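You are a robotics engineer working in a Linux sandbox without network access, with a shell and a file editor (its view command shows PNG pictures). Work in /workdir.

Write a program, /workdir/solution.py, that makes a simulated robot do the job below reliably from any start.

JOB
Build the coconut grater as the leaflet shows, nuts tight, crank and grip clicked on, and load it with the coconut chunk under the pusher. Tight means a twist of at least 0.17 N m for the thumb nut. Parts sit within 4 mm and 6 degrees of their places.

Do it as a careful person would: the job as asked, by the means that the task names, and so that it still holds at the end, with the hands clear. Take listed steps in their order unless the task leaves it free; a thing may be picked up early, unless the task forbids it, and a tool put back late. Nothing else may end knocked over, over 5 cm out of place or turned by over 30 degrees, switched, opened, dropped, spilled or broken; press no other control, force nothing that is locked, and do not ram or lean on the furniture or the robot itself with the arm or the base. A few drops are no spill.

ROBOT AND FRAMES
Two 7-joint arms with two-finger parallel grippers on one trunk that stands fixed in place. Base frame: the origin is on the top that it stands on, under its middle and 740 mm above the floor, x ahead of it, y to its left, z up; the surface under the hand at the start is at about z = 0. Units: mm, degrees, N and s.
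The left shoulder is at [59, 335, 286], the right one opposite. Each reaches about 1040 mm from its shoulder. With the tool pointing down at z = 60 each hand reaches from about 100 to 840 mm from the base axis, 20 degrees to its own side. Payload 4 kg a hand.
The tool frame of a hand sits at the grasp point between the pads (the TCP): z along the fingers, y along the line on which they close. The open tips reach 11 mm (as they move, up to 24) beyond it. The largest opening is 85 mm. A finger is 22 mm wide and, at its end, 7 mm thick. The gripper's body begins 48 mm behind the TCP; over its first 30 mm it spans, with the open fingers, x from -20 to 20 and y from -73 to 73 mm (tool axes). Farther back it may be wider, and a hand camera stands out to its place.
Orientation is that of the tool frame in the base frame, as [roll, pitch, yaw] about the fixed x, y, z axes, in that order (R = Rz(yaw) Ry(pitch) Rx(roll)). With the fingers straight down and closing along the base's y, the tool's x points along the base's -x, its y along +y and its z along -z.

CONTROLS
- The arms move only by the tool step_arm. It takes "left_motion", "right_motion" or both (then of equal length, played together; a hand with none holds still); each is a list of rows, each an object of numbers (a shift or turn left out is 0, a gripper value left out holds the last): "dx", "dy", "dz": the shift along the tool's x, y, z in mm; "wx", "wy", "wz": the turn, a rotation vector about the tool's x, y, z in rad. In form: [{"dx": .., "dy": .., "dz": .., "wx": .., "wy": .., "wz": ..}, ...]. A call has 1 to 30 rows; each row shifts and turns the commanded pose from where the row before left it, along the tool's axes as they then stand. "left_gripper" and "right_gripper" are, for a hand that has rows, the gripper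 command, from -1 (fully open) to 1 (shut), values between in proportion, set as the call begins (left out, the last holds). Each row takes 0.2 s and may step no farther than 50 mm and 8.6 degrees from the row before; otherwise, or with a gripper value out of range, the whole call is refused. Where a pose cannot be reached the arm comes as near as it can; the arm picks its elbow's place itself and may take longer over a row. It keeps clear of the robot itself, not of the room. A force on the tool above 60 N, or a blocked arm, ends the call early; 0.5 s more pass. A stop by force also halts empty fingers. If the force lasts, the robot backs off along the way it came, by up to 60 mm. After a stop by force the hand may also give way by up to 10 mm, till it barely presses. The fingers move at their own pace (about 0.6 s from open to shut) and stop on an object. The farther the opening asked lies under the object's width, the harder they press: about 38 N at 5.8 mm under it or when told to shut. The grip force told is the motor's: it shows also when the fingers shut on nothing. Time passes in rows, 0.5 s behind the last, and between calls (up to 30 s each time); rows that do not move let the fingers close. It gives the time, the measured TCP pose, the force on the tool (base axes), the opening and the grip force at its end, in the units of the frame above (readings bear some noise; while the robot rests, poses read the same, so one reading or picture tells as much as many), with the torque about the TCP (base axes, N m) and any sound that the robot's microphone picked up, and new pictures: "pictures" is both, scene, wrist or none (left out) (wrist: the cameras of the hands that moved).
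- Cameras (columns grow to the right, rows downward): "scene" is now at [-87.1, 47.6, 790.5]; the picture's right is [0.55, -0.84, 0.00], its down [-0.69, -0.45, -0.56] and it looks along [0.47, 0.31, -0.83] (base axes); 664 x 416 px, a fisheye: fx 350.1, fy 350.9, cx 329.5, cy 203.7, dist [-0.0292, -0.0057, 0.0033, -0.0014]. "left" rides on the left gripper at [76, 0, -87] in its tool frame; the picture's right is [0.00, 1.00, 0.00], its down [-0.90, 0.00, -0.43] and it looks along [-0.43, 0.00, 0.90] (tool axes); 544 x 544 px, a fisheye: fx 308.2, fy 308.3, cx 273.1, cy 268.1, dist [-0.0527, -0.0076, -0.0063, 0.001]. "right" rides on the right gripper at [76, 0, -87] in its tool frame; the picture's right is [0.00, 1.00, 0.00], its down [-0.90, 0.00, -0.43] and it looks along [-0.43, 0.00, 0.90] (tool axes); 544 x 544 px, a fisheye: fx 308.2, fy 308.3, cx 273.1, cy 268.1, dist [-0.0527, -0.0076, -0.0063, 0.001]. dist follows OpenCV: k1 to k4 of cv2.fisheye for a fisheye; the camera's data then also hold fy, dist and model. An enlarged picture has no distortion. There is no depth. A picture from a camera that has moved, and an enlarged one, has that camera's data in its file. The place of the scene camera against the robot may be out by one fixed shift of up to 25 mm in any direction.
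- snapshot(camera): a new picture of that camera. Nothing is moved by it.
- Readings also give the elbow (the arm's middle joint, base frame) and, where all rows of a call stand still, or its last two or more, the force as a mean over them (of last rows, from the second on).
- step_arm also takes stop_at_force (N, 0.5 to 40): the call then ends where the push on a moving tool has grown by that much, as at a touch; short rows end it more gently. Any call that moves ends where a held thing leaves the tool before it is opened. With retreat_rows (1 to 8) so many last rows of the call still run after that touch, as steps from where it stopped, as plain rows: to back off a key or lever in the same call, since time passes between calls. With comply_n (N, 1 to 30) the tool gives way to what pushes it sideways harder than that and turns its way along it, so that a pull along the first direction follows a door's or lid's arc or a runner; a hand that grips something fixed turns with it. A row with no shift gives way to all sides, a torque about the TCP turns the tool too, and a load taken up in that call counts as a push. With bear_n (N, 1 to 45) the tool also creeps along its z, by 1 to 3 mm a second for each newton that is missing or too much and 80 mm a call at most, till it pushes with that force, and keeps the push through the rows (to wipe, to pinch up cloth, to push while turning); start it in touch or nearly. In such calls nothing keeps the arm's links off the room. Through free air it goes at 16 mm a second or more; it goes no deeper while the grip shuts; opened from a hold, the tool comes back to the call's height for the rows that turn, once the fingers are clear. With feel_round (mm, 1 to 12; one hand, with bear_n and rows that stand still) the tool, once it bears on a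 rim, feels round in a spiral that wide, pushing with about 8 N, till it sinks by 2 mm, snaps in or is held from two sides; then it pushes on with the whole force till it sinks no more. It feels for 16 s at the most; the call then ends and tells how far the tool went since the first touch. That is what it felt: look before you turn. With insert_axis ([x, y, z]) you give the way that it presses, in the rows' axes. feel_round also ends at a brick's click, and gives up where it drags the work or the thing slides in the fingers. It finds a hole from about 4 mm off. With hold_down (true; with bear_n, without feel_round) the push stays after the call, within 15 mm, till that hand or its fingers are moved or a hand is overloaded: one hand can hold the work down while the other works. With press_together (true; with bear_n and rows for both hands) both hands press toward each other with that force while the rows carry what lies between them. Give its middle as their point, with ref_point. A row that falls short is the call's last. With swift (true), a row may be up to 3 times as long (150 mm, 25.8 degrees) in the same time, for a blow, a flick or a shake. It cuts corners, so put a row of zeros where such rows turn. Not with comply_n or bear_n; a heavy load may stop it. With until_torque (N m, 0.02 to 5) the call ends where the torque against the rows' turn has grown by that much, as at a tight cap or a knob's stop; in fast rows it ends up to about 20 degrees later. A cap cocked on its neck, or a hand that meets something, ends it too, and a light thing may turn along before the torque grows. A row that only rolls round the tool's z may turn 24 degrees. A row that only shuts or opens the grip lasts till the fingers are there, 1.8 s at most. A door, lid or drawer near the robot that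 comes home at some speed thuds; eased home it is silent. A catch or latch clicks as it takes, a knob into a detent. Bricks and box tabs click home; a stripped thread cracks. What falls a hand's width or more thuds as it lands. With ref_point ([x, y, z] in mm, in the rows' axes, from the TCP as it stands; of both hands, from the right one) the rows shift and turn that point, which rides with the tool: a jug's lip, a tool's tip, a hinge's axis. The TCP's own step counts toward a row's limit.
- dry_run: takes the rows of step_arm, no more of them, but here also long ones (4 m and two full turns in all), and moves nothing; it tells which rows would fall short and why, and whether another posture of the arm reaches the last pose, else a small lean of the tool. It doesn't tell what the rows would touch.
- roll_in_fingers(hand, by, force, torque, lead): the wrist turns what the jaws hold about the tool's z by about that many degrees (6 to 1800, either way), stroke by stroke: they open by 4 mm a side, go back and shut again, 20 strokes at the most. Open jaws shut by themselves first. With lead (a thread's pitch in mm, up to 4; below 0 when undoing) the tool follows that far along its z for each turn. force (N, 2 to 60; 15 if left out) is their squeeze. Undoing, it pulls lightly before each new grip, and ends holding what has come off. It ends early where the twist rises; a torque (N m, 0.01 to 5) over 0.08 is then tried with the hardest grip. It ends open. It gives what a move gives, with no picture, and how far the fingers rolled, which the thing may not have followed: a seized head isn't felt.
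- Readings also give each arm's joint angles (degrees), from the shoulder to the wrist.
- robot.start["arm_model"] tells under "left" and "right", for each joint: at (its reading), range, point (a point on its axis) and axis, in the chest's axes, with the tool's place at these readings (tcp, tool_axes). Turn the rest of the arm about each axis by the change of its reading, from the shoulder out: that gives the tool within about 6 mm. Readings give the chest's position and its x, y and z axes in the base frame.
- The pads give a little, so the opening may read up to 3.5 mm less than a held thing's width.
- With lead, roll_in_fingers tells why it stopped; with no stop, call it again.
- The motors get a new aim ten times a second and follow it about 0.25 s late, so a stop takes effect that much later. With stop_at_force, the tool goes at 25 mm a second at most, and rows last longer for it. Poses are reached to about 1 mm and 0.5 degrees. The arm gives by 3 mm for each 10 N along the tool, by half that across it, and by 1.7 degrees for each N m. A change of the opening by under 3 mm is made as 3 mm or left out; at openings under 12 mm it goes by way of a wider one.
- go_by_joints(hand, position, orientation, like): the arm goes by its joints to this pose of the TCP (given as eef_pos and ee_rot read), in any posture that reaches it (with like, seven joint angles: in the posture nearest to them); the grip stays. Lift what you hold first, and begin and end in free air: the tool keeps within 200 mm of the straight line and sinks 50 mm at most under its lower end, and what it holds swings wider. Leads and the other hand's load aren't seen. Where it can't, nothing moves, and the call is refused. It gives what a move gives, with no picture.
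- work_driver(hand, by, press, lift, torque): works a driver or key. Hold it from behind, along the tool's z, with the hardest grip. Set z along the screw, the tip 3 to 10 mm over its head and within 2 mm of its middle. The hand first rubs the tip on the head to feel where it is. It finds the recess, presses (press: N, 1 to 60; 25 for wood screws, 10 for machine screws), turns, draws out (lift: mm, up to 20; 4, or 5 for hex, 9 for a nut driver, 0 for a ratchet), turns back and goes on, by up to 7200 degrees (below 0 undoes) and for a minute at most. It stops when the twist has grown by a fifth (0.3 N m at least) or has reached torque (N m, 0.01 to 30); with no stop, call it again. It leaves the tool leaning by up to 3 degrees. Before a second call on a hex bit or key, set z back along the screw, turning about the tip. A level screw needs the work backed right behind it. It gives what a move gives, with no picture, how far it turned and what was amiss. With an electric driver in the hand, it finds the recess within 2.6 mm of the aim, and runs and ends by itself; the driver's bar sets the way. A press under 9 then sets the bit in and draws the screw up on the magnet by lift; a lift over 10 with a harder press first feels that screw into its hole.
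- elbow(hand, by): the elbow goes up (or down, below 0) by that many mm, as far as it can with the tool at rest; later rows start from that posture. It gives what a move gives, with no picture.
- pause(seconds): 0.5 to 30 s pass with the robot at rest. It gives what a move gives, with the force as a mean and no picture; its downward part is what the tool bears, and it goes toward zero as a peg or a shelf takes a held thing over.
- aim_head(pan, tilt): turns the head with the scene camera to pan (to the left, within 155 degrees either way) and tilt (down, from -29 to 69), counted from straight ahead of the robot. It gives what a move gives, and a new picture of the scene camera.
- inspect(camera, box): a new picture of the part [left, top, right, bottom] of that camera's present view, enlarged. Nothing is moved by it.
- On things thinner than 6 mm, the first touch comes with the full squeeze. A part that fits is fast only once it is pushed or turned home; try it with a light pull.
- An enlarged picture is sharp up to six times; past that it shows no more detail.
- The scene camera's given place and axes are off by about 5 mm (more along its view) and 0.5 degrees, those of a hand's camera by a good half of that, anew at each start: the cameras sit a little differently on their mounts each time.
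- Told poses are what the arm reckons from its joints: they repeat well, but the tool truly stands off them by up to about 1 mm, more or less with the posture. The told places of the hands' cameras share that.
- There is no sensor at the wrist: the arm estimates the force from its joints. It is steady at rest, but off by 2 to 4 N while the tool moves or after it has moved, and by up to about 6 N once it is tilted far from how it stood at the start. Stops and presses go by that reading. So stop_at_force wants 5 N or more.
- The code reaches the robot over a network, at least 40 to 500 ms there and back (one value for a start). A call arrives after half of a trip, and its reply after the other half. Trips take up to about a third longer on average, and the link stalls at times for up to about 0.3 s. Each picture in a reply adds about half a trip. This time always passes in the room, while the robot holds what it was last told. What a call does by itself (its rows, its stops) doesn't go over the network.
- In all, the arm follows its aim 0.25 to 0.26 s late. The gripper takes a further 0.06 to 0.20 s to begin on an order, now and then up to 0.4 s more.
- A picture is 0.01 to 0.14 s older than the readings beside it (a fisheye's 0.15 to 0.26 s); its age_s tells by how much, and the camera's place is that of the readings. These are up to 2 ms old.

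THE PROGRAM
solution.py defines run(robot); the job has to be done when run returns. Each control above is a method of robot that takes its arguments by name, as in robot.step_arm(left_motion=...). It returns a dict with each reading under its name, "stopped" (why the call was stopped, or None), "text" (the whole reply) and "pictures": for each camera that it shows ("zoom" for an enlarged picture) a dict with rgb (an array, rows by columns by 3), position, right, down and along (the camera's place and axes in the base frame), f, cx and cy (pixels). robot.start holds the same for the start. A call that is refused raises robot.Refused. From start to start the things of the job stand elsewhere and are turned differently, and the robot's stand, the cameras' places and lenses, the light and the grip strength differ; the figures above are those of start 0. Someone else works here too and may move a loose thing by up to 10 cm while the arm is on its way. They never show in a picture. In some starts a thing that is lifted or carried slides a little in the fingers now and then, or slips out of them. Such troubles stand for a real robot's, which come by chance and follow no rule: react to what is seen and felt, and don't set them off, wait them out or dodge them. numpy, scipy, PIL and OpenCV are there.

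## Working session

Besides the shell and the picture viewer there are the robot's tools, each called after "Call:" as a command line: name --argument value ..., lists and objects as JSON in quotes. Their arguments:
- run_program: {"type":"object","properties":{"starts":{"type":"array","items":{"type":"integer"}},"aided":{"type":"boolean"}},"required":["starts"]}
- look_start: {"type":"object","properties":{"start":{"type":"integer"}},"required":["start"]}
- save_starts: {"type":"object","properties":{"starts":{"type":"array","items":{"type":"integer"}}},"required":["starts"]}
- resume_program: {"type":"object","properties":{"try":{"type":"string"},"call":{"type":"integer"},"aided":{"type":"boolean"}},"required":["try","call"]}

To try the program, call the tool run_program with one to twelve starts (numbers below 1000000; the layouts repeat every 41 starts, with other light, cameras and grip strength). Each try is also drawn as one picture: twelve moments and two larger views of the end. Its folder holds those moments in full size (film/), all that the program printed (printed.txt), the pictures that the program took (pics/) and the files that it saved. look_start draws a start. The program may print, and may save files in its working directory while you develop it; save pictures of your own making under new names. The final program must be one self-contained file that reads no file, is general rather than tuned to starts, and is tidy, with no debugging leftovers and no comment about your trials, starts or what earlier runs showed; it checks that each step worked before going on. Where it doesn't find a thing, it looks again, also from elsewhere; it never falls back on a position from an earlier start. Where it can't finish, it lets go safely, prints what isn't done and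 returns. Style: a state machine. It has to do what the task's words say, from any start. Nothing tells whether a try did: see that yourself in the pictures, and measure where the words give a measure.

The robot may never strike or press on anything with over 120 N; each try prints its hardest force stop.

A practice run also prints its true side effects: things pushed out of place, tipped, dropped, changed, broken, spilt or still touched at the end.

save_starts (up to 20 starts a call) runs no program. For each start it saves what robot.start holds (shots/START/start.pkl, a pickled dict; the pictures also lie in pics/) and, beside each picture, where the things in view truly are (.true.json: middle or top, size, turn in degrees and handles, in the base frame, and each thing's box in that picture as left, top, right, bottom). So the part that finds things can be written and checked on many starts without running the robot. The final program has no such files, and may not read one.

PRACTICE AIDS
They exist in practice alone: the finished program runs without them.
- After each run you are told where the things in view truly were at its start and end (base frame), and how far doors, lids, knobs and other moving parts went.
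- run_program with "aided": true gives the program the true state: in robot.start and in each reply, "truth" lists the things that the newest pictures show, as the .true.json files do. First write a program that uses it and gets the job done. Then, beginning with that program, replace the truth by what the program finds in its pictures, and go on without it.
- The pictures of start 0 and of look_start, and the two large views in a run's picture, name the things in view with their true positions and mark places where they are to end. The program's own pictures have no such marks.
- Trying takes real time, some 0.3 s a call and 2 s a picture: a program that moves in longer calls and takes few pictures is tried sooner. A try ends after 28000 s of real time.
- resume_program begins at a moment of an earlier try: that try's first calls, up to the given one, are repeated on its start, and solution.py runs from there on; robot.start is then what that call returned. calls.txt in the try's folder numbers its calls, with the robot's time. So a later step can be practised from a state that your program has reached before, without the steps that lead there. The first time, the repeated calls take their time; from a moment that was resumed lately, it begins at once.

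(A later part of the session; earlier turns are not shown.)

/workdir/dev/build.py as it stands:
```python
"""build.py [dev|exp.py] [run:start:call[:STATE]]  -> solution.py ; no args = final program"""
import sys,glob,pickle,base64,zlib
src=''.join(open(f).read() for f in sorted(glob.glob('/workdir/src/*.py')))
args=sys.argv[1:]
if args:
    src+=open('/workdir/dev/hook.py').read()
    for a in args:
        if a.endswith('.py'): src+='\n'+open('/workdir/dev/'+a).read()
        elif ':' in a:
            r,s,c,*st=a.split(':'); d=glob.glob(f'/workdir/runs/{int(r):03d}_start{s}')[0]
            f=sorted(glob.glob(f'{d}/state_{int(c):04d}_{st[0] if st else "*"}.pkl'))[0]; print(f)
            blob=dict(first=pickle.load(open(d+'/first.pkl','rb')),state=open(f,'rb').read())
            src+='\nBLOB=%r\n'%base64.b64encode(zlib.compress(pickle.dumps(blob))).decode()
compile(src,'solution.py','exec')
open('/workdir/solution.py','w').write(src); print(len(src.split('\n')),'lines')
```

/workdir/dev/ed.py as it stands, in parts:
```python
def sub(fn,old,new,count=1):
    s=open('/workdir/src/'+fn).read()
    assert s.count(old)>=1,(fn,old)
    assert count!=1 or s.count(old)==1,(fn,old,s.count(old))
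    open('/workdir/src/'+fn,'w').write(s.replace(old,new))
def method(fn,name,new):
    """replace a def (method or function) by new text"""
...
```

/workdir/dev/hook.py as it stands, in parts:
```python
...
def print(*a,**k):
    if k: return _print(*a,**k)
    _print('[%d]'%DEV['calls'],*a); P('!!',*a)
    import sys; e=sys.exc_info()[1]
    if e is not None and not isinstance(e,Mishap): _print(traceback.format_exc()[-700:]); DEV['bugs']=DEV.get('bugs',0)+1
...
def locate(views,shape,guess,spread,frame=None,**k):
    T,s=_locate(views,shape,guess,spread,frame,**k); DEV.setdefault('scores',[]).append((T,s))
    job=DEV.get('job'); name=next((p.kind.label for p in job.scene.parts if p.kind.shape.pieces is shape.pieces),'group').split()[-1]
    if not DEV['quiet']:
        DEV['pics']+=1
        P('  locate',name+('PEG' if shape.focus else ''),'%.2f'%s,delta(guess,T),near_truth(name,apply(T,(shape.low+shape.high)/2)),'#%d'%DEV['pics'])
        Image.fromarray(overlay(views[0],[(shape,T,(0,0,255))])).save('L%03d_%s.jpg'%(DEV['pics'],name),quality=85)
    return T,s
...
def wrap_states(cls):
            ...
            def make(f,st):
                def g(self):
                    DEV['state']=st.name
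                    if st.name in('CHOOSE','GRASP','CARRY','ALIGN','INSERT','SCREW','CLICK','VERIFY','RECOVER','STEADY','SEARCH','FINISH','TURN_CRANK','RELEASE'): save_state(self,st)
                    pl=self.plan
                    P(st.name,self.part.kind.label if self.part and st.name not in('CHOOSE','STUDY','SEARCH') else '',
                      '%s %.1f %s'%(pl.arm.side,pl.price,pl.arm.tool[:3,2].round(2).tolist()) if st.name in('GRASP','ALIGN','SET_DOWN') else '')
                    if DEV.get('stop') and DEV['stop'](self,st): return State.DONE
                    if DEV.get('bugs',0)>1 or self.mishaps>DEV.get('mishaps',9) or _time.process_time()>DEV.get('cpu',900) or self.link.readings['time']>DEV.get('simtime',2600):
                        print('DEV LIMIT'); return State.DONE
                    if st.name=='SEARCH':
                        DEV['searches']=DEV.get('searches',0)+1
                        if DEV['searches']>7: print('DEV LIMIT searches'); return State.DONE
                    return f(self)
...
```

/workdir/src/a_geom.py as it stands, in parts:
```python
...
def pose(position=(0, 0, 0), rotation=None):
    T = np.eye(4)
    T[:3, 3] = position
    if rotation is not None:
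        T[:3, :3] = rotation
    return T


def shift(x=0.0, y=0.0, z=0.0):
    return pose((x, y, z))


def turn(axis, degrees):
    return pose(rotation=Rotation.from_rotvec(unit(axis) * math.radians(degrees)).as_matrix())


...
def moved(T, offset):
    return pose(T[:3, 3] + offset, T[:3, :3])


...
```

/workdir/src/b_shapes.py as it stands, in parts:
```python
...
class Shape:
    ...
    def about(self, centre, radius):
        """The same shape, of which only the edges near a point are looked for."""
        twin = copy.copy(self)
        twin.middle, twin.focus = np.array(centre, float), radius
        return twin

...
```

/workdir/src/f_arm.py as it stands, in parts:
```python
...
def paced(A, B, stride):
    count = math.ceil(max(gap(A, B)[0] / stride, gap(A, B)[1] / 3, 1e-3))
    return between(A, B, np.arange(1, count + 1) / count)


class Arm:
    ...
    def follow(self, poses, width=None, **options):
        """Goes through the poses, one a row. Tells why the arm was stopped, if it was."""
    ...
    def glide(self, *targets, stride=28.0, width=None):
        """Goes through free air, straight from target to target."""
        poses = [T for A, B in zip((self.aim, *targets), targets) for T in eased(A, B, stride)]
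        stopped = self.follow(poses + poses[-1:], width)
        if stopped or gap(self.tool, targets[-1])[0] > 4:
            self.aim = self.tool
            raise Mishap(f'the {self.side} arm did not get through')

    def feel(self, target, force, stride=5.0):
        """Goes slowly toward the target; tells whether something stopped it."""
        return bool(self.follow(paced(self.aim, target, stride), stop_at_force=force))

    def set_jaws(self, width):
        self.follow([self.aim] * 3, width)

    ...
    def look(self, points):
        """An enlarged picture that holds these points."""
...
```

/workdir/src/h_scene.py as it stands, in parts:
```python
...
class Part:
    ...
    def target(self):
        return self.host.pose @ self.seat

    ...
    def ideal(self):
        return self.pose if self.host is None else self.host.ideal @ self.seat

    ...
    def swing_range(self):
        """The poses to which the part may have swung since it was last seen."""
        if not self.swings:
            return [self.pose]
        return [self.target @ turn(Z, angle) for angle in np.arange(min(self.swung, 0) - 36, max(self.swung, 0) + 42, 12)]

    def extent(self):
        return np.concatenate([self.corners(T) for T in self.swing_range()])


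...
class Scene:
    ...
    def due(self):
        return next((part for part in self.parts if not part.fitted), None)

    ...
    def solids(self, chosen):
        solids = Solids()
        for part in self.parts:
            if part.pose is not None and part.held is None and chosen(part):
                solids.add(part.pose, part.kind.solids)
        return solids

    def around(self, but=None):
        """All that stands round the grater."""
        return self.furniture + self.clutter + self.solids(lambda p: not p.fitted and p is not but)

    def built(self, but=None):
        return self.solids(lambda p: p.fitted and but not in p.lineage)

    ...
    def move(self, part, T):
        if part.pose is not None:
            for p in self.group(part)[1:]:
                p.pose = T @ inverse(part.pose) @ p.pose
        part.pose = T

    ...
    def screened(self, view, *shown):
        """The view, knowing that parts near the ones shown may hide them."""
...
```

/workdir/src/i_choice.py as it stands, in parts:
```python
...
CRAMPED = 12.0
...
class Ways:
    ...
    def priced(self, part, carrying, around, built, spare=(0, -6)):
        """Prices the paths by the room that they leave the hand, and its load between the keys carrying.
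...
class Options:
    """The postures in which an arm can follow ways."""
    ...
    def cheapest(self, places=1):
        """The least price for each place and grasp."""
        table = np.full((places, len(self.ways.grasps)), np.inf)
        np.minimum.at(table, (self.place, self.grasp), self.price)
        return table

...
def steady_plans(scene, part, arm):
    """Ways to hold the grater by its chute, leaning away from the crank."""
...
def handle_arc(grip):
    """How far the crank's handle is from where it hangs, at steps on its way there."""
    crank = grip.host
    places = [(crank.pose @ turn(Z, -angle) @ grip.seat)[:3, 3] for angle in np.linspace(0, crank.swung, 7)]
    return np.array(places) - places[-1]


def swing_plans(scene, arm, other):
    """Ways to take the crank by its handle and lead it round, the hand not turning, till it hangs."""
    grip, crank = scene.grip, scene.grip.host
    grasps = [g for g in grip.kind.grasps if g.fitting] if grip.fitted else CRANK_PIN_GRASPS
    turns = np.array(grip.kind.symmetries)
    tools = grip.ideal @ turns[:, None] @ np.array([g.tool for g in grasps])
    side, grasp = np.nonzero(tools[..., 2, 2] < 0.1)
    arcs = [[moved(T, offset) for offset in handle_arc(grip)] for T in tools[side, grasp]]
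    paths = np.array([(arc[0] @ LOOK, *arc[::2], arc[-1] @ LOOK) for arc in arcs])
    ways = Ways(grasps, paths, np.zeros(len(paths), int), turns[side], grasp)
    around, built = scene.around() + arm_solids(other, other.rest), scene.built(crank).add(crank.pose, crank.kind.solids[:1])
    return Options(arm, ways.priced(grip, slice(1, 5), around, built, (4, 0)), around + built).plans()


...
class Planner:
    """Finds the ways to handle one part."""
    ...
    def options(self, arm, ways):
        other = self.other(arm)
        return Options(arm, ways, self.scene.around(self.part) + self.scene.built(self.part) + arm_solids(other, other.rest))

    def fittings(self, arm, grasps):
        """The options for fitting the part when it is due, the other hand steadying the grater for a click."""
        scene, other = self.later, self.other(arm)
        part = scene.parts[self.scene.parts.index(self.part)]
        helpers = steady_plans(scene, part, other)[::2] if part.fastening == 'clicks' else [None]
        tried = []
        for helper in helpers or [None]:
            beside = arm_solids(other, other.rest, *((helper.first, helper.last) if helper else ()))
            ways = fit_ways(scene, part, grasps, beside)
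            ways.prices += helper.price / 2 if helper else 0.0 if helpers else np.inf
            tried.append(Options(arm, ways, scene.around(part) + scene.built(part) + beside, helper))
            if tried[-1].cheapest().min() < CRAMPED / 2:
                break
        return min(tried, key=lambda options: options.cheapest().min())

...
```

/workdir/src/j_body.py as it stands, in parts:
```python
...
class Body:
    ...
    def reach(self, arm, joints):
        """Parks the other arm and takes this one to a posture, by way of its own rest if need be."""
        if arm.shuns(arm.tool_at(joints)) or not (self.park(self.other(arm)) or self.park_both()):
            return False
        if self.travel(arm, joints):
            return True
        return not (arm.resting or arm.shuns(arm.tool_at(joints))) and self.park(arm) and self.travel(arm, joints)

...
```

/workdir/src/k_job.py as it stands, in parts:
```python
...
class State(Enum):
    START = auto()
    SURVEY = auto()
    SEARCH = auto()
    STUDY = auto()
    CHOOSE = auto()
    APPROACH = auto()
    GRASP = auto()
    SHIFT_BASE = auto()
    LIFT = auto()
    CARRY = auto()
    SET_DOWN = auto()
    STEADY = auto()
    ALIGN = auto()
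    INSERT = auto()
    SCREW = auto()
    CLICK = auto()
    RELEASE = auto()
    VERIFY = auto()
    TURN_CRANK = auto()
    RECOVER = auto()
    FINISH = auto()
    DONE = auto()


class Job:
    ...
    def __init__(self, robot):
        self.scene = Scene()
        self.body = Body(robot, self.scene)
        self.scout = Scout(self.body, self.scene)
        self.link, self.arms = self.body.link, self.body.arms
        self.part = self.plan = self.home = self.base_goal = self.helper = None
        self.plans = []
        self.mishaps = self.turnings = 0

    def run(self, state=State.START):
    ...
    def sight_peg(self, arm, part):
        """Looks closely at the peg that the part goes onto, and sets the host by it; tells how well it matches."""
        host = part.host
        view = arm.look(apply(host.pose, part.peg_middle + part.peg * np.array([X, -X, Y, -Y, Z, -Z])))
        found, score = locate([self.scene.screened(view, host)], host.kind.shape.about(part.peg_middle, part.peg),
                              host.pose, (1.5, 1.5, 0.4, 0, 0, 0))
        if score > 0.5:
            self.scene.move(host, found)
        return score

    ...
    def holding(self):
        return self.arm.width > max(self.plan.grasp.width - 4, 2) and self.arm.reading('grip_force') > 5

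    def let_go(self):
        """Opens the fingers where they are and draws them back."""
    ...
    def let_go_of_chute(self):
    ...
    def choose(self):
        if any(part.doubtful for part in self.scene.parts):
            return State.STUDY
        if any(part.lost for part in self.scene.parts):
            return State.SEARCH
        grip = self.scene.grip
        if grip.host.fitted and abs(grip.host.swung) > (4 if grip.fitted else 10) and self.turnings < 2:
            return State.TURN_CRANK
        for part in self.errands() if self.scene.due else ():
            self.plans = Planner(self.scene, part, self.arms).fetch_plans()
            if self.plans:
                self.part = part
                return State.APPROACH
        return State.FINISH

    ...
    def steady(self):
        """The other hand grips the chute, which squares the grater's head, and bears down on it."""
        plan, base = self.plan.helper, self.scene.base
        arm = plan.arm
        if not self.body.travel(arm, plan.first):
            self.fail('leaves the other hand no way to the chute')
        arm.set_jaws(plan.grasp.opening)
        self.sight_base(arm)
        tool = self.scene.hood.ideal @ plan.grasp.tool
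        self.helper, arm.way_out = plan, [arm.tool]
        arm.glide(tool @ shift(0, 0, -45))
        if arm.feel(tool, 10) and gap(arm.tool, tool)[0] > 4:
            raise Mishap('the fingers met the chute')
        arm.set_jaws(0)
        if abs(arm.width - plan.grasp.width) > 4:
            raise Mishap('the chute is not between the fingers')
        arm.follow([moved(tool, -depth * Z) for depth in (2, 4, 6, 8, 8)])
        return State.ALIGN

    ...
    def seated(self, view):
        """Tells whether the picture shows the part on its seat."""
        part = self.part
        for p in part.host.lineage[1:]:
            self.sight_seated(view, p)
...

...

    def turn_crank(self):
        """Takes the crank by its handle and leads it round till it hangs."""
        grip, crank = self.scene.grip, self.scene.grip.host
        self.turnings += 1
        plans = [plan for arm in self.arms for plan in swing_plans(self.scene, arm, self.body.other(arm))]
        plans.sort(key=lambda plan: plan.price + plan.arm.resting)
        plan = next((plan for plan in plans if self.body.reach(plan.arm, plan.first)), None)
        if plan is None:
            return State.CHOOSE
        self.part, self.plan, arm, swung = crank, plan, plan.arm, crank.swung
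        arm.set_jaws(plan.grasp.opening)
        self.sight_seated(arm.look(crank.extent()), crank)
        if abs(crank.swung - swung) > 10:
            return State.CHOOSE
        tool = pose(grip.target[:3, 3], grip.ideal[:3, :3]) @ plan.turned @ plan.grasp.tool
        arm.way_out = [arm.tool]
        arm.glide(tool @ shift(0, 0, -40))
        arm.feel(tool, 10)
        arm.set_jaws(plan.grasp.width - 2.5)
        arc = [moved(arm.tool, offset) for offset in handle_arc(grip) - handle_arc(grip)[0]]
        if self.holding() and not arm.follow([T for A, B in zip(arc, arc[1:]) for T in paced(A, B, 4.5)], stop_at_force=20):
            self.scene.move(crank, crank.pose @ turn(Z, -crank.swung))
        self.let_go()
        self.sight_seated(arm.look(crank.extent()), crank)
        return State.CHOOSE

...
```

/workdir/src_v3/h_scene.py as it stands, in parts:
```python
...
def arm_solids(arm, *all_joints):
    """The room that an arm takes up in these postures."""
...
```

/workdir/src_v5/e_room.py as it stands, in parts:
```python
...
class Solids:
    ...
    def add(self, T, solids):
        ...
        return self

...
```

```bash
cd /workdir && cat src/g_plan.py src/e_room.py
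```

```text
# ----------------------------------------------------------------------------
# Postures for a path of the tool, and the way from posture to posture.
# ----------------------------------------------------------------------------

@dataclass
class Postures:
    """Postures from which an arm can follow paths: which path, the joints at its ends, the price."""
    path: np.ndarray
    first: np.ndarray
    last: np.ndarray
    price: np.ndarray


def sweep(paths, stride=14.0):
    """Paths (count, keys, 4, 4) with poses added between their keys, which differ little in turn."""
    legs = []
    for k in range(paths.shape[1] - 1):
        A, B = paths[:, k, None], paths[:, k + 1, None]
        count = math.ceil(np.linalg.norm((B - A)[..., :3, 3], axis=-1).max() / stride) + 1
        legs.append(A + np.linspace(0, 1, count)[:, None, None] * (B - A))
    return np.concatenate(legs, 1)


def placed(spheres, tools):
    return spheres[:, :3] @ np.swapaxes(tools[..., :3, :3], -1, -2) + tools[..., None, :3, 3]


def room_for(paths, spheres, solids):
    """The least clearance of spheres that ride along each path."""
    centres = placed(spheres, sweep(paths))
    return solids.clearance(centres.reshape(-1, len(spheres), 3), spheres[:, 3], 25).reshape(len(paths), -1).min(1)


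def above_table(paths, spheres):
    return (placed(spheres, paths)[..., 2] - spheres[:, 3]).min((1, 2))


def arm_clearance(chain, tools, links, solids):
    """How far the links are from the room and the table, and the hand from the upper arm."""
    hand = placed(np.array([(0, 0, -20, 0), (0, 0, -120, 0), (70, 0, -130, 0)]), tools)
    own = np.linalg.norm(hand[:, :, None] - links[:, None, :3], axis=3).min((1, 2)) - 125
    return np.minimum.reduce([solids.clearance(links, chain.radii), (links[..., 2] - chain.radii).min(1), own])


def postures(arm, paths, prices, solids, most):
    """Finds and prices the postures for the cheapest paths."""
    chain, prices = arm.chain, np.where(arm.shuns(paths).any(1), np.inf, prices)
    chosen = np.argsort(prices)[:most]
    chosen = chosen[np.isfinite(prices[chosen])]
    if not len(chosen):
        return Postures(chosen, np.zeros((0, 7)), np.zeros((0, 7)), np.zeros(0))
    index, joints = chain.seeds(paths[chosen, 0])
    path, first, price = chosen[index], None, np.zeros(len(index))
    for k in range(paths.shape[1] if len(path) else 0):
        joints, arrived, links = chain.track(joints, paths[path, k])
        here = chain.strain(joints) + crowding(arm_clearance(chain, paths[path, k], links, solids) - 8, 45)
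        price = np.maximum(price, np.where(arrived & (chain.margin(joints) > 6), here, np.inf))
        first = joints if first is None else first
    good = np.isfinite(price)
    return Postures(path[good], (joints if first is None else first)[good], joints[good], price[good] + prices[path[good]])


def effort(a, b):
    """A price for the joint travel from each of the postures a to each of b."""
    return (np.abs(a[:, None] - b) * (1.0, 1.0, 0.8, 0.8, 0.4, 0.5, 0.25)).sum(2) * 0.3


def leg_prices(arm, starts, ends, solids):
    """Prices moves of the joints from starts to ends; one that the robot would not make directly is barred."""
    chain, spheres = arm.chain, arm.spheres()
    count = int(np.clip(np.abs(ends - starts).max() * 10, 8, 30))
    shares = np.linspace(0, 1, count)[:, None]
    joints = starts[:, None] + shares * (ends - starts)[:, None]
    tools, points, _ = chain.forward(joints.reshape(-1, 7))
    centres = placed(spheres, tools)
    clearance = np.minimum.reduce([solids.clearance(centres, spheres[:, 3]), (centres[..., 2] - spheres[:, 3]).min(1),
                                   arm_clearance(chain, tools, chain.link_spheres(points), solids)])
    clearance = clearance.reshape(len(starts), count)
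    at_ends = clearance[:, :1] + shares.T * (clearance[:, -1:] - clearance[:, :1])
    needed = np.minimum(at_ends - 5, 20)
    way = tools[:, :3, 3].reshape(len(starts), count, 3)
    stray = np.linalg.norm(way - (way[:, :1] + shares * (way[:, -1:] - way[:, :1])), axis=2).max(1)
    sink = np.minimum(way[:, 0, 2], way[:, -1, 2]) - way[..., 2].min(1)
    price = 1 + 0.3 * np.abs(ends - starts).max(1) + 6 * (np.maximum(1 - clearance / 50, 0) ** 2).mean(1)
    return np.where((clearance > needed).all(1) & (stray < 170) & (sink < 35), price, np.inf)


def waypoints(arm, start, goal):
    """Postures between two others, with the hand raised or drawn toward the free middle of the room."""
    chain = arm.chain
    shares = np.linspace(0, 1, 5)[:, None]
    joints = start + shares * (goal - start)
    tools = chain.forward(joints)[0]
    line = tools[0, :3, 3] + shares * (tools[-1, :3, 3] - tools[0, :3, 3])
    middle = np.array([360, 0.45 * chain.points[0, 1], 430])
    raised = np.column_stack([line[:, :2], np.maximum(line[:, 2] + 90, 350)])
    targets = np.tile(tools, (3, 1, 1))
    targets[:, :3, 3] = np.concatenate([raised, (raised + middle) / 2, np.tile(middle, (5, 1))])
    found, arrived, _ = chain.track(np.tile(joints, (3, 1)), targets, 8)
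    found = np.concatenate([joints[1:-1], found[arrived]])
    return found[chain.margin(found) > 8]


def route(arm, start, goal, solids):
    """The postures by which the arm gets from start to goal, or None."""
    if leg_prices(arm, start[None], goal[None], solids)[0] < 3.2:
        return [goal]
    nodes = np.concatenate([start[None], waypoints(arm, start, goal), goal[None]])
    prices = np.full((len(nodes),) * 2, np.inf)
    prices[0, 1:] = leg_prices(arm, np.tile(start, (len(nodes) - 1, 1)), nodes[1:], solids)
    prices[1:-1, -1] = leg_prices(arm, nodes[1:-1], np.tile(goal, (len(nodes) - 2, 1)), solids)
    if min(prices[0, -1], (prices[0] + prices[:, -1]).min()) > 6:
        for k in range(1, len(nodes) - 1):
            prices[k, 1:-1] = leg_prices(arm, np.tile(nodes[k], (len(nodes) - 2, 1)), nodes[1:-1], solids)
    totals, before = dijkstra(np.where(np.isfinite(prices), prices, 0), indices=0, return_predecessors=True)
    if not np.isfinite(totals[-1]):
        return None
    way = [len(nodes) - 1]
    while before[way[0]] > 0:
        way.insert(0, before[way[0]])
    return list(nodes[way])


def room_toward(arm, ends, solids, begin=0.0):
    """The room that the arm keeps on short straight moves of its tool, from a share of the way on."""
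    joints, arrived, links = arm.chain.track(np.tile(arm.joints, (len(ends), 1)), ends, 6)
    paths, spheres = np.stack([arm.tool + begin * (ends - arm.tool), ends], 1), arm.spheres()
    room = np.minimum.reduce([room_for(paths, spheres, solids), above_table(paths, spheres),
                              arm_clearance(arm.chain, ends, links, solids)])
    return np.where(arrived & (arm.chain.margin(joints) > 6), room, -np.inf)


def peek(arm, part, solids):
    """A pose close by from which the camera sees the host's peg, past the fingers and the part in them."""
    middle = part.host.pose @ shift(*part.peg_middle) @ swing(Z, part.way)
    spots = apply(middle, [12 * level(a) + z * part.travel * Z for a in range(0, 360, 45) for z in (-0.5, 0, 0.5)])
    screens = np.concatenate([arm.screens(), apply(part.held, part.kind.shape.triangles)])
    offsets = np.array([(x, y, 0) for x in (0, -30, -60) for y in (0, 35, -35, 70, -70)])
    tools = np.array([arm.tool @ shift(*offset) for offset in offsets])
    room = room_toward(arm, tools, solids)
    merit = np.where(room >= min(room[0], 8) - 1, -0.001 * np.linalg.norm(offsets, axis=1), -np.inf)
    for k, T in enumerate(tools):
        camera = T @ arm.camera
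        ray = middle[:3, 3] - camera[:3, 3]
        merit[k] += unhidden(apply(inverse(T), spots), arm.camera[:3, 3], screens).mean() \
            - 0.003 * angle_between(ray, -Z) - (angle_between(ray, camera[:3, 2]) > 40)
    return tools[merit.argmax()]


def vantages(arm, target, distance, slants):
    """Tool poses from which the camera sees a point clear of the fingers, priced by how far off the slants they are."""
    ways = [Z] + [apply(turn(level(a), tilt), Z) for tilt in (15, 30, 45, 58) for a in range(0, 360, 30)]
    tools = [tool_pose(target + distance * way, -way, level(roll)) @ turn(X, -19) @ inverse(arm.camera)
             for way in ways for roll in range(0, 360, 45)]
    return np.array(tools), np.repeat([(min(angle_between(way, s) for s in slants) / 15) ** 2 for way in ways], 8)


def arm_solids(arm, *all_joints, margin=0.0):
    """The room that an arm takes up in these postures."""
    chain = arm.chain
    hand = np.array([(0, 0, -5, 36), (0, 34, -62, 40), (0, -34, -62, 40), (0, 0, -115, 52), (0, 0, -160, 52),
                     (85, 0, -104, 32), (64, 0, -158, 52)], float)
    tools, points, _ = chain.forward(np.array(all_joints))
    centres = np.concatenate([chain.link_spheres(points), placed(hand, tools)], 1)
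    radii = np.concatenate([chain.radii, hand[:, 3]]) + margin
    return Solids(balls=[np.append(centre, radius) for posture in centres for centre, radius in zip(posture, radii)])


# ----------------------------------------------------------------------------
# The arms' kinematics, and the room that they must keep clear of.
# ----------------------------------------------------------------------------

class Chain:
    """One arm's joints. Angles are in radians here; everything works on whole batches."""

    SWIVELS = np.radians([0, 20, -20, 45, -45, 75, -75, 110, -110])
    LINKS = [(1, 3, t, 58) for t in (0.45, 0.7)] + [(1, 3, 1.0, 66)] + \
            [(3, 5, t, 57) for t in (0.25, 0.5, 0.75)] + [(3, 5, 1.0, 62)] + [(5, 6, t, 52) for t in (0.35, 0.7)]

    def __init__(self, start, side):
        model, chest = start['arm_model'][side], np.array(start['chest position'])
        self.limits = np.radians(model['range'])
        self.points, self.axes = np.array(model['point']) + chest, unit(model['axis'])
        self.tool = pose(np.array(model['tcp']) + chest, Rotation.from_matrix(np.array(model['tool_axes']).T).as_matrix())
        tools, points, axes = self.forward(-np.radians([model['at']]))
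        self.tool, self.points, self.axes = tools[0], points[0], axes[0]
        self.signs = np.sign(self.axes[np.arange(7), [2, 1, 2, 1, 2, 1, 2]])
        self.radii = np.array([link[3] for link in self.LINKS], float)

    def forward(self, joints):
        """Tool poses, and a point and the direction of each joint's axis."""
        count = len(joints)
        rotation, offset = np.tile(np.eye(3), (count, 1, 1)), np.zeros((count, 3))
        points, axes = np.zeros((count, 7, 3)), np.zeros((count, 7, 3))
        for k in range(7):
            points[:, k], axes[:, k] = rotation @ self.points[k] + offset, rotation @ self.axes[k]
            cross = np.cross(np.eye(3), self.axes[k])
            angle = joints[:, k, None, None]
            rotation = rotation @ (np.eye(3) + np.sin(angle) * cross + (1 - np.cos(angle)) * (cross @ cross))
            offset = points[:, k] - rotation @ self.points[k]
        tools = np.tile(np.eye(4), (count, 1, 1))
        tools[:, :3, :3], tools[:, :3, 3] = rotation @ self.tool[:3, :3], rotation @ self.tool[:3, 3] + offset
        return tools, points, axes

    def seeds(self, targets):
        """Rough postures for each target: every swivel of the elbow, with the wrist bent either way."""
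        heights = self.points[:, 2]
        upper, fore, hand = heights[3] - heights[1], heights[5] - heights[3], self.tool[2, 3] - heights[5]
        index, swivel = (a.ravel() for a in np.meshgrid(np.arange(len(targets)), self.SWIVELS))
        wrist = targets[index, :3, 3] - hand * targets[index, :3, 2] - self.points[1]
        bend = np.arccos(np.clip(((wrist ** 2).sum(1) - upper ** 2 - fore ** 2) / (2 * upper * fore), -1, 1))
        vx, vy, vz = fore * np.sin(bend) * np.cos(swivel), fore * np.sin(bend) * np.sin(swivel), upper + fore * np.cos(bend)
        lean = np.arccos(np.clip(wrist[:, 2] / np.hypot(vx, vz), -1, 1)) - np.arctan2(vx, vz)
        pan = np.arctan2(wrist[:, 1], wrist[:, 0]) - np.arctan2(vy, vx * np.cos(lean) + vz * np.sin(lean))
        forearm = (Rotation.from_euler('ZYZ', np.stack([pan, lean, swivel], 1))
                   * Rotation.from_rotvec(bend[:, None] * Y)).as_matrix()
        rest = forearm.transpose(0, 2, 1) @ targets[index, :3, :3] @ self.tool[:3, :3].T
        a, b, c = np.arctan2(rest[:, 1, 2], rest[:, 0, 2]), np.arccos(np.clip(rest[:, 2, 2], -1, 1)), np.arctan2(rest[:, 2, 1], -rest[:, 2, 0])
        joints = np.concatenate([np.stack([pan, lean, swivel, bend, a, b, c], 1),
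                                 np.stack([pan, lean, swivel, bend, a + np.pi, -b, c + np.pi], 1)])
        joints = (joints * self.signs + np.pi) % (2 * np.pi) - np.pi
        usable = self.margin(joints) > 0
        return np.tile(index, 2)[usable], joints[usable]

    def track(self, joints, targets, rounds=4):
        """Moves postures to their targets with the least joint motion; tells which arrive."""
        for _ in range(rounds + 1):
            tools, points, axes = self.forward(joints)
            twist = Rotation.from_matrix(targets[:, :3, :3] @ tools[:, :3, :3].transpose(0, 2, 1)).as_rotvec()
            miss = np.concatenate([(targets[:, :3, 3] - tools[:, :3, 3]) / 300, twist], 1)
            if np.abs(miss).max() < 0.002:
                break
            columns = np.concatenate([np.cross(axes, tools[:, None, :3, 3] - points) / 300, axes], 2)
            step = columns @ np.linalg.solve(columns.transpose(0, 2, 1) @ columns + 2e-3 * np.eye(6), miss[..., None])
            joints = joints + np.clip(step[..., 0], -0.4, 0.4)
        return joints, np.abs(miss).max(1) < 0.01, self.link_spheres(points)

    def link_spheres(self, points):
        return np.stack([points[:, a] + t * (points[:, b] - points[:, a]) for a, b, t, _ in self.LINKS], 1)

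    def margin(self, joints):
        """Degrees left before the nearest joint limit."""
        return np.degrees(np.minimum(joints - self.limits[:, 0], self.limits[:, 1] - joints).min(-1))

    def strain(self, joints):
        """A price for postures near limits or with the wrist straight, and for a swivelled arm."""
        room = np.degrees(np.minimum(joints - self.limits[:, 0], self.limits[:, 1] - joints))
        angles = np.degrees(np.abs(joints))
        return ((np.maximum((30, 20, 30, 15, 30, 18, 30) - room, 0) / 8) ** 2).sum(-1) \
            + (np.maximum(25 - angles[..., 5], 0) / 10) ** 2 \
            + (np.maximum(-np.degrees(joints[..., 1]) * self.signs[1] - 20, 0) / 8) ** 2 \
            + (angles[..., 2] / 70) ** 2 + (angles[..., 4] / 100) ** 2 + (angles[..., 0] / 120) ** 2


class Solids:
    """Boxes, rods and balls, for the distance of spheres from them."""

    def __init__(self, entries=(), balls=()):
        self.entries, self.balls = list(entries), list(balls)

    def add(self, T, solids):
        self.entries += [(T @ shift(*middle), half, radius) for middle, half, radius in solids]
        return self

    def __add__(self, other):
        return Solids(self.entries + other.entries, self.balls + other.balls)

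    def hulls(self):
        """The corners of a convex body round each solid."""
        signs = np.array([(a, b, c) for a in (-1, 1) for b in (-1, 1) for c in (-1, 1)])
        prism = np.array([level(angle) + c * Z for angle in range(0, 360, 30) for c in (-1, 1)])
        return [apply(T, half * (prism if radius else signs)) for T, half, radius in self.entries] \
            + [ball[:3] + ball[3] * prism for ball in self.balls]

    def clearance(self, centres, radii, far=60.0):
        """For each batch of spheres (batches, spheres, 3), the least distance to any solid."""
        least = np.full(len(centres), float(far))
        if not len(centres):
            return least
        centres = centres.astype(np.float32)
        low, high = centres.min(1) - radii.max() - far, centres.max(1) + radii.max() + far
        for T, half, radius in self.entries:
            extent = np.abs(T[:3, :3]) @ half
            near = np.flatnonzero(((high > T[:3, 3] - extent) & (low < T[:3, 3] + extent)).all(1))
            if not len(near):
                continue
            local = np.abs((centres[near] - T[:3, 3].astype(np.float32)) @ T[:3, :3].astype(np.float32))
            if radius:
                across = np.hypot(local[..., 0], local[..., 1]) - radius
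            else:
                a, b = local[..., 0] - half[0], local[..., 1] - half[1]
                across = np.hypot(np.maximum(a, 0), np.maximum(b, 0)) + np.minimum(np.maximum(a, b), 0)
            along = local[..., 2] - half[2]
            distance = np.hypot(np.maximum(across, 0), np.maximum(along, 0)) + np.minimum(np.maximum(across, along), 0)
            least[near] = np.minimum(least[near], (distance - radii).min(1))
        for ball in self.balls:
            near = np.flatnonzero(((high > ball[:3] - ball[3]) & (low < ball[:3] + ball[3])).all(1))
            distance = np.linalg.norm(centres[near] - ball[:3].astype(np.float32), axis=2) - ball[3]
            least[near] = np.minimum(least[near], (distance - radii).min(1))
        return least


def cover(solids, T):
    """Spheres that roughly cover a part's solids, in the frame in which the part has pose T."""
    balls = []
    for middle, half, round_radius in solids:
        radius = max(half.min(), 6.0)
        spans = [np.linspace(-r, r, math.ceil(r / radius) + 1) if r > 0.5 else [0] for r in half - radius]
        points = np.stack(np.meshgrid(*spans), -1).reshape(-1, 3).astype(float)
        if round_radius > radius:
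            points[:, :2] /= np.maximum(np.linalg.norm(points[:, :2], axis=1, keepdims=True) / (round_radius - radius), 1)
        balls += [(*p, 1.15 * radius) for p in apply(T, points + middle)]
    return np.array(balls)


def crowding(clearance, wanted):
    """A price that rises as the clearance falls short of the one wanted, without bound at a touch."""
    return np.where(clearance > 0, 3 * np.maximum(1 - clearance / wanted, 0) ** 2, np.inf)
```

```bash
cd /workdir && ls runs/040_start0 | grep -v "^L\|^R\|^state" ; ls runs/040_start0/film | head -30; cat runs/040_start0/*.txt | tail -5 | cut -c1-300; cat runs/040_start0/pics/*000_scene*.true.json 2>/dev/null | head -c 1500; ls shots/0/pics; python3 -c "
import json
d=json.load(open('/workdir/shots/0/pics/000_scene.true.json'))
print(json.dumps(d)[:3500])"
```

```text
calls.txt
film
film.png
first.pkl
log.txt
pics
printed.txt
solution.py
00_0s.png
01_50s.png
02_102s.png
03_161s.png
04_231s.png
05_320s.png
06_499s.png
07_684s.png
08_891s.png
09_1046s.png
10_1223s.png
11_1290s.png
[166] insert: the lock pin stopped 48 mm short of its seat
[558] click: the crank grip does not click on
[571] grasp: the crank grip is not where it was
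[592] carry: the right arm was stopped on its way
[658] Not done: coconut chunk, pusher
000_left.json
000_left.png
000_left.true.json
000_right.json
000_right.png
000_right.true.json
000_scene.json
000_scene.png
000_scene.true.json
{"time_s": 0.0, "things": [{"name": "green grater base", "centre": [435.0, 199.0, 23.0], "size": [190.0, 120.0, 46.0], "yaw": -91.0, "tilt": 0, "foot_top_z": [0.0, 46.0], "box": [344, 174, 425, 240]}, {"name": "white catch bowl", "centre": [437.0, 444.0, 21.0], "size": [86.0, 86.0, 43.0], "yaw": -155.0, "tilt": 0, "foot_top_z": [0.0, 43.0], "box": [295, 146, 325, 174]}, {"name": "square post", "centre": [529.0, 353.0, 51.0], "size": [28.0, 28.0, 101.0], "yaw": 112.0, "tilt": 0, "foot_top_z": [0.0, 101.0], "box": [348, 134, 362, 163]}, {"name": "lock pin", "centre": [160.0, 156.0, 9.0], "size": [18.0, 71.0, 18.0], "yaw": 180.0, "tilt": 0, "foot_top_z": [0.0, 18.0], "box": [331, 285, 359, 306]}, {"name": "drum cradle", "centre": [295.0, 297.0, 35.0], "size": [56.0, 132.0, 70.0], "yaw": 20.0, "tilt": 0, "foot_top_z": [0.0, 70.0], "box": [298, 205, 353, 233]}, {"name": "grater drum", "centre": [388.0, -48.0, 46.0], "size": [50.0, 50.0, 92.0], "yaw": 17.0, "tilt": 0, "foot_top_z": [0.0, 93.0], "box": [450, 246, 476, 273]}, {"name": "feed hood", "centre": [261.0, 448.0, 39.0], "size": [56.0, 132.0, 78.0], "yaw": 123.0, "tilt": 0, "foot_top_z": [0.0, 78.0], "box": [259, 185, 283, 232]}, {"name": "coconut chunk", "centre": [531.0, 202.0, 12.0], "size": [24.0, 24.0, 24.0], "yaw": -72.0, "tilt": 0, "foot_top_z": [0.0, 24.0], "box": [396, 173, 406, 185]}, {"name": "wooden pusher", "centre": [465.0, 2.0, 35.0], "size": [32.0, 32.0, 69.0], "yaw": 171.0, "tilt": 0, "foot_top_z": [0.0, 69.0], "box": [446, 216, 467, 240]}, {"name": "thumb nut", "centre": [304.0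, -87.0, 12.0], "size": [25.0, 24.0, 24.0], "yaw": -47.0, "tilt": 0, "foot_top_z": [0.0, 24.0], "box": [456, 290, 469, 302]}, {"name": "thumb nut", "centre": [367.0, 57.0, 12.0], "size": [25.0, 24.0, 24.0], "yaw": -145.0, "tilt": 0, "foot_top_z": [0.0, 24.0], "box": [417, 242, 429, 254]}, {"name": "grater crank", "centre": [289.0, 26.0, 11.0], "size": [90.0, 24.0, 32.0], "yaw": 54.0, "tilt": 88, "foot_top_z": [-4.0, 25.0], "box": [404, 264, 430, 300]}, {"name": "crank grip", "centre": [188.0, -9.0, 11.0], "size": [24.0, 24.0, 45.0], "yaw": 24.0, "tilt": 88, "foot_top_z": [-1.0, 24.0], "box": [408, 311, 419, 332]}, {"name": "brass top nut", "centre": [380.0, -170.0, 11.0], "size": [27.0, 26.0, 21.0], "yaw": -90.0, "tilt": 0, "foot_top_z": [0.0, 21.0], "box": [493, 282, 505, 293]}, {"name": "rusty cone", "centre": [450.0, -170.0, 26.0], "size": [32.0, 30.0, 52.0], "yaw": -90.0, "tilt": 0, "foot_top_z": [0.0, 52.0], "box": [501, 255, 518, 273]}, {"name": "scrap tin", "centre": [260.0, -205.0, 11.0], "size": [100.0, 100.0, 22.0], "yaw": -90.0, "tilt": 0, "foot_top_z": [0.0, 22.0], "box": [468, 303, 521, 363]}]}
```

View /workdir/runs/040_start0/film.png

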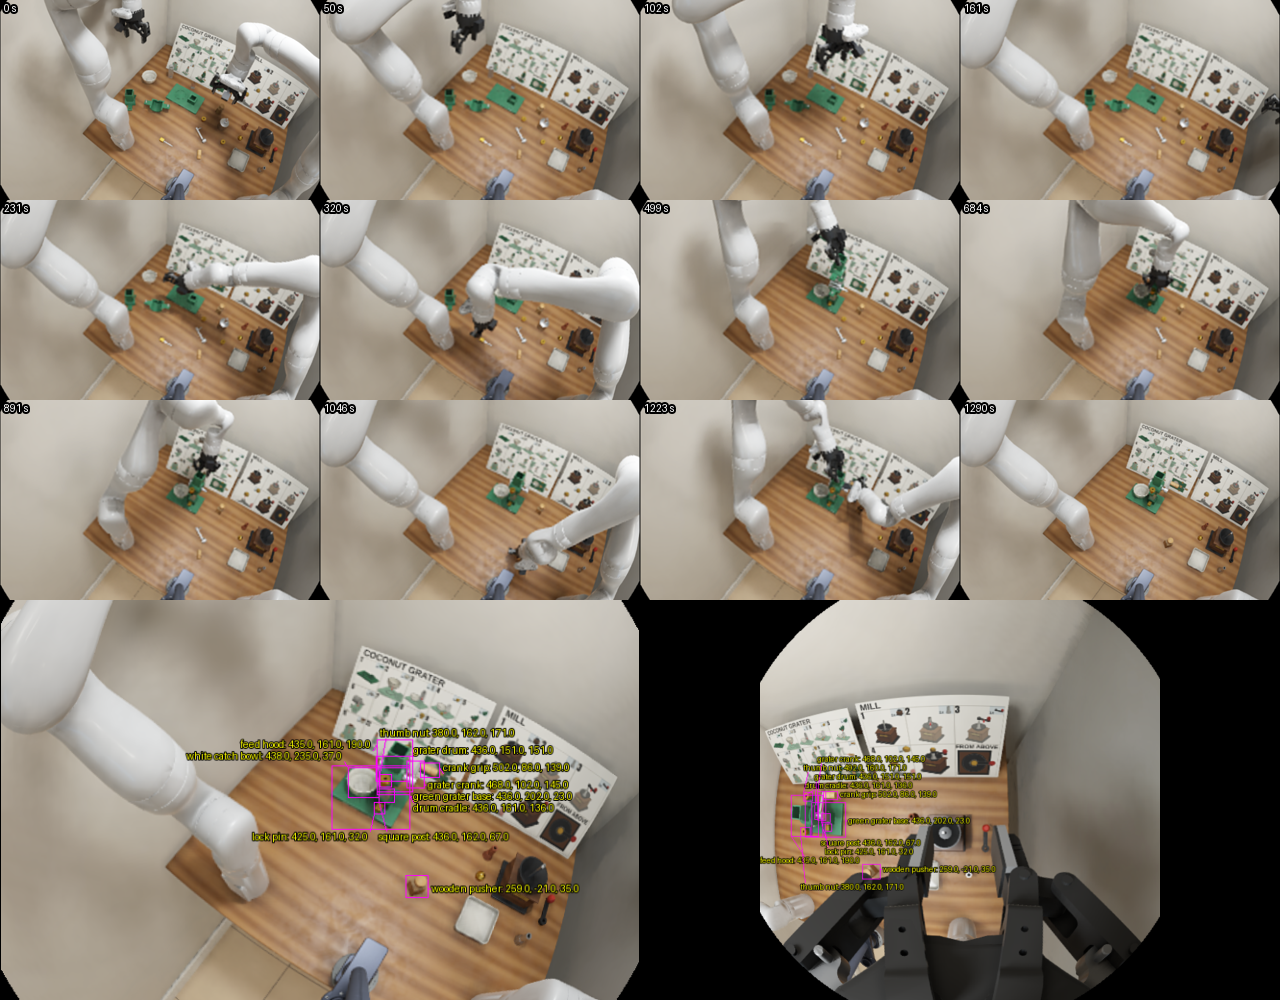

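```bash
cd /workdir && cp -r src src_v6 && cat dev/ed.py && python3 - <<'EOF'
exec(open('/workdir/dev/ed.py').read())
sub('i_choice.py','''def swing_plans(scene, arm, other):
    """Ways to take the crank by its handle and lead it round, the hand not turning, till it hangs."""''','''def swing_ways(scene, beside):
    """Paths that take the crank by its handle and lead it round, the hand not turning, till it hangs."""''')
sub('i_choice.py','''    around, built = scene.around() + arm_solids(other, other.rest), scene.built(crank).add(crank.pose, crank.kind.solids[:1])
    return Options(arm, ways.priced(grip, slice(1, 5), around, built, (4, 0)), around + built).plans()
''','''    built = scene.built(crank).add(crank.pose, crank.kind.solids[:1])
    return ways.priced(grip, slice(1, 5), scene.around() + beside, built, (4, 0))
''')
method('i_choice.py','fittings','''    def at_grater(self, scene, arm, make_ways, steadied):
        """The options for work on the grater, on ways made to pass the other hand, which steadies it if that is asked."""
        part, other = scene.parts[self.scene.parts.index(self.part)], self.other(arm)
        helpers = steady_plans(scene, part, other)[::2] if steadied else [None]
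        tried = []
        for helper in helpers or [None]:
            beside = arm_solids(other, other.rest, *((helper.first, helper.last) if helper else ()))
            ways = make_ways(beside)
            ways.prices += helper.price / 2 if helper else 0.0 if helpers else np.inf
            tried.append(Options(arm, ways, scene.around(part) + scene.built(part) + beside, helper))
            if tried[-1].cheapest().min() < CRAMPED / 2:
                break
        return min(tried, key=lambda options: options.cheapest().min())

    def fittings(self, arm, grasps):
        """The options for fitting the part when it is due."""
        part = self.later.parts[self.scene.parts.index(self.part)]
        return self.at_grater(self.later, arm, partial(fit_ways, self.later, part, grasps), part.fastening == 'clicks')

    def swing_plans(self):
        """Ways to lead the crank round, the best first."""
        plans = [plan for arm in self.arms for plan in self.at_grater(self.scene, arm, partial(swing_ways, self.scene), True).plans()]
        return sorted(plans, key=lambda plan: plan.price + plan.arm.resting)
''')
sub('k_job.py','''    TURN_CRANK = auto()
''','''    GO_TO_CRANK = auto()
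    TURN_CRANK = auto()
''')
method('k_job.py','turn_crank','''    def go_to_crank(self):
        self.part = self.scene.grip.host
        self.turnings += 1
        for self.plan in Planner(self.scene, self.part, self.arms).swing_plans():
            if self.body.reach(self.arm, self.plan.first):
                return State.STEADY
        return State.CHOOSE

    def turn_crank(self):
        """Takes the crank by its handle and leads it round till it hangs."""
        grip, crank, arm, grasp = self.scene.grip, self.part, self.arm, self.plan.grasp
        swung = crank.swung
        arm.set_jaws(grasp.opening)
        if self.seated(arm.look(np.concatenate([crank.extent(), crank.host.extent()]))) and abs(crank.swung - swung) < 10:
            tool = pose(grip.target[:3, 3], grip.ideal[:3, :3]) @ self.plan.turned @ grasp.tool
            arm.way_out = [arm.tool]
            arm.glide(tool @ shift(0, 0, -40))
            arm.feel(tool, 10)
            arm.set_jaws(grasp.width - 4)
            arc = [moved(arm.tool, offset) for offset in handle_arc(grip) - handle_arc(grip)[0]]
            rows = [T for A, B in zip(arc, arc[1:]) for T in paced(A, B, 4.5)]
            if self.holding() and not arm.follow(rows + rows[-1:], stop_at_force=35) and self.holding():
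                self.scene.move(crank, crank.pose @ turn(Z, -crank.swung))
            self.let_go()
            self.seated(arm.look(np.concatenate([crank.extent(), crank.host.extent()])))
        self.let_go_of_chute()
        return State.CHOOSE
''')
sub('k_job.py','''        if grip.host.fitted and abs(grip.host.swung) > (4 if grip.fitted else 10) and self.turnings < 2:
            return State.TURN_CRANK''','''        askew, tries = (4, 4) if grip.fitted else (10, 2)
        if grip.host.fitted and abs(grip.host.swung) > askew and self.turnings < tries:
            return State.GO_TO_CRANK''')
sub('k_job.py','''                self.turnings = 0
''','')
sub('k_job.py','''(2, 4, 6, 8, 8)])
        return State.ALIGN''','''(2, 4, 6, 8, 8)])
        return State.TURN_CRANK if self.part.fitted else State.ALIGN''')
sub('k_job.py','''        found, score = locate([self.scene.screened(view, host)], host.kind.shape.about(part.peg_middle, part.peg),
                              host.pose, (1.5, 1.5, 0.4, 0, 0, 0))''','''        freedom = ((0.6, 0.6, 1.2, 0, 0, 2), host.pose) if host.swings else ((1.5, 1.5, 0.4, 0, 0, 0), None)
        found, score = locate([self.scene.screened(view, host)], host.kind.shape.about(part.peg_middle, part.peg), host.pose, *freedom)''')
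sub('h_scene.py','''        return [self.target @ turn(Z, angle) for angle in np.arange(min(self.swung, 0) - 36, max(self.swung, 0) + 42, 12)]''',
'''        angles = np.sign(self.swung or 1) * np.arange(max(abs(self.swung), 24), -36, -12)
        return [self.target @ turn(Z, angle) for angle in angles]''')
EOF
grep -n "TURN_CRANK" dev/hook.py | cut -c1-80; cat dev/t17.py | head -60
```

```text
def sub(fn,old,new,count=1):
    s=open('/workdir/src/'+fn).read()
    assert s.count(old)>=1,(fn,old)
    assert count!=1 or s.count(old)==1,(fn,old,s.count(old))
    open('/workdir/src/'+fn,'w').write(s.replace(old,new))
def method(fn,name,new):
    """replace a def (method or function) by new text"""
    import re
    s=open('/workdir/src/'+fn).read()
    ms=list(re.finditer(r'^( *)def %s\('%name,s,re.M)); assert len(ms)==1,(name,len(ms))
    m=ms[0]; ind=len(m.group(1)); lines=s[m.start():].split('\n'); n=1
    while n<len(lines) and (not lines[n].strip() or len(lines[n])-len(lines[n].lstrip())>ind): n+=1
    while not lines[n-1].strip(): n-=1
    open('/workdir/src/'+fn,'w').write(s[:m.start()]+new.strip('\n')+'\n'+'\n'.join(lines[n:]))
35:            if extra or r['stopped'] or DEV['verbose'] or 'stop_at_force' in 
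117:                    if st.name in('CHOOSE','GRASP','CARRY','ALIGN','INSERT',
exec(open('/workdir/dev/load.py').read()); exec(open('/workdir/dev/fake.py').read()); exec(open('/workdir/dev/layouts.py').read())
def nm(p): return p.kind.label.split()[-1]
for s in map(int,sys.argv[1:]):
    link=Link(FakeRobot(pickle.load(open(f'shots/{s}/start.pkl','rb')))); arms=[Arm(link,'left'),Arm(link,'right')]
    sc,_,_=layout(s)
    for p in sc.parts: p.lost=False
    for a in arms: link.readings[a.side+'_joint angles']=np.degrees(a.rest)
    out=[]; t=time.time()
    b=better_base(sc,arms)
    if b is not None:
        out.append('BASE(%.0f,%.0f:%.0f>%.0f%s)'%(*gap(sc.base.pose,b),building_price(sc,arms,sc.base.pose),building_price(sc,arms,b),' blocked'*int(room_for(np.array([[sc.base.pose,b]]),cover(sc.base.kind.solids[:1],np.eye(4)),sc.around())[0]<2))); sc.move(sc.base,b)
    def errands():
        due=sc.due
        for p in sc.parts:
            if not p.fitted and p is not due and not p.checked and cornered(sc,p,arms): yield p
        yield due
        yield from blockers(sc,due,arms)
    for n in range(24):
        if sc.due is None: break
        for p in errands():
            pl=Planner(sc,p,arms); plans=pl.fetch_plans()
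            if plans: break
        else:
            p=sc.due; out.append('!!%s(%.0f,%s)'%(nm(p),Planner(sc,p,arms).fetch_price(),[round(Planner(sc,p,arms).fittings(a,p.kind.grasps).cheapest().min(),1) for a in arms])); p.pose=p.target; p.fitted=True; continue
        f=plans[0]; p.held=inverse(f.grasp.tool); link.readings[f.arm.side+'_joint angles']=np.degrees(f.last)
        c=Planner(sc,p,arms).carry_plans(f.arm,f.grasp); p.held=None; link.readings[f.arm.side+'_joint angles']=np.degrees(f.arm.rest)
        if not c: out.append('??'+nm(p)); p.pose=p.target; p.fitted=True; continue
        if c[0].spot is None: out.append('%s%.0f'%(f.arm.side[0],f.price)); p.pose=p.target; p.fitted=True
        else: out.append('[%s%s %s%.0f]'%(nm(p),'' if p is sc.due else '*',f.arm.side[0],f.price)); p.pose=c[0].spot; p.moves+=1; p.checked=False
    print('%2d'%s,' '.join(out),'%.0fs'%(time.time()-t),flush=True)
```

```bash
cd /workdir && sed -i "s/'FINISH','TURN_CRANK','RELEASE')/'FINISH','TURN_CRANK','RELEASE','GO_TO_CRANK')/" dev/hook.py && python3 dev/build.py dev 40:0:500:CLICK
```

```text
/workdir/runs/040_start0/state_0500_CLICK.pkl
2870 lines
```

Call:
resume_program --try "040_start0" --call 500 --aided true

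```text
start 0: the program ran to its end; ended at 1291 s after 156 calls; force stops 0; side effects: none; picture: runs/044_start0/film.png
truly, at the start (base frame, mm): green grater base middle [435.0, 199.0, 23.0], turned -91.0 degrees; white catch bowl middle [437.0, 444.0, 21.0], turned -155.0 degrees; square post middle [529.0, 353.0, 51.0], turned 112.0 degrees; lock pin middle [160.0, 156.0, 9.0], turned 180.0 degrees; drum cradle middle [295.0, 297.0, 35.0], turned 20.0 degrees; grater drum middle [388.0, -48.0, 46.0], turned 17.0 degrees; feed hood middle [261.0, 448.0, 39.0], turned 123.0 degrees; coconut chunk middle [531.0, 202.0, 12.0], turned -72.0 degrees; wooden pusher middle [465.0, 2.0, 35.0], turned 171.0 degrees; thumb nut middle [304.0, -87.0, 12.0], turned -47.0 degrees; thumb nut middle [367.0, 57.0, 12.0], turned -145.0 degrees; grater crank middle [289.0, 26.0, 11.0], turned 54.0 degrees; crank grip middle [188.0, -9.0, 11.0], turned 24.0 degrees; brass top nut middle [380.0, -170.0, 11.0], turned -90.0 degrees; rusty cone middle [450.0, -170.0, 26.0], turned -90.0 degrees; scrap tin middle [260.0, -205.0, 11.0], turned -90.0 degrees
truly, at the end (base frame, mm): green grater base middle [435.0, 200.0, 23.0], turned -91.0 degrees; white catch bowl middle [438.0, 233.0, 37.0], turned -157.0 degrees; square post middle [435.0, 160.0, 67.0], turned 89.0 degrees; lock pin middle [424.0, 160.0, 32.0], turned -90.0 degrees; drum cradle middle [435.0, 160.0, 136.0], turned -92.0 degrees; grater drum middle [435.0, 148.0, 151.0], turned -1.0 degrees; feed hood middle [435.0, 160.0, 190.0], turned -91.0 degrees; coconut chunk middle [435.0, 162.0, 187.0], turned -89.0 degrees; wooden pusher middle [436.0, 161.0, 234.0], turned 179.0 degrees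; thumb nut middle [379.0, 162.0, 171.0], turned -30.0 degrees; thumb nut middle [491.0, 159.0, 171.0], turned -68.0 degrees; grater crank middle [437.0, 100.0, 117.0], turned 5.0 degrees; crank grip middle [440.0, 85.0, 82.0], turned -10.0 degrees
[655] The grater is built and loaded.
```

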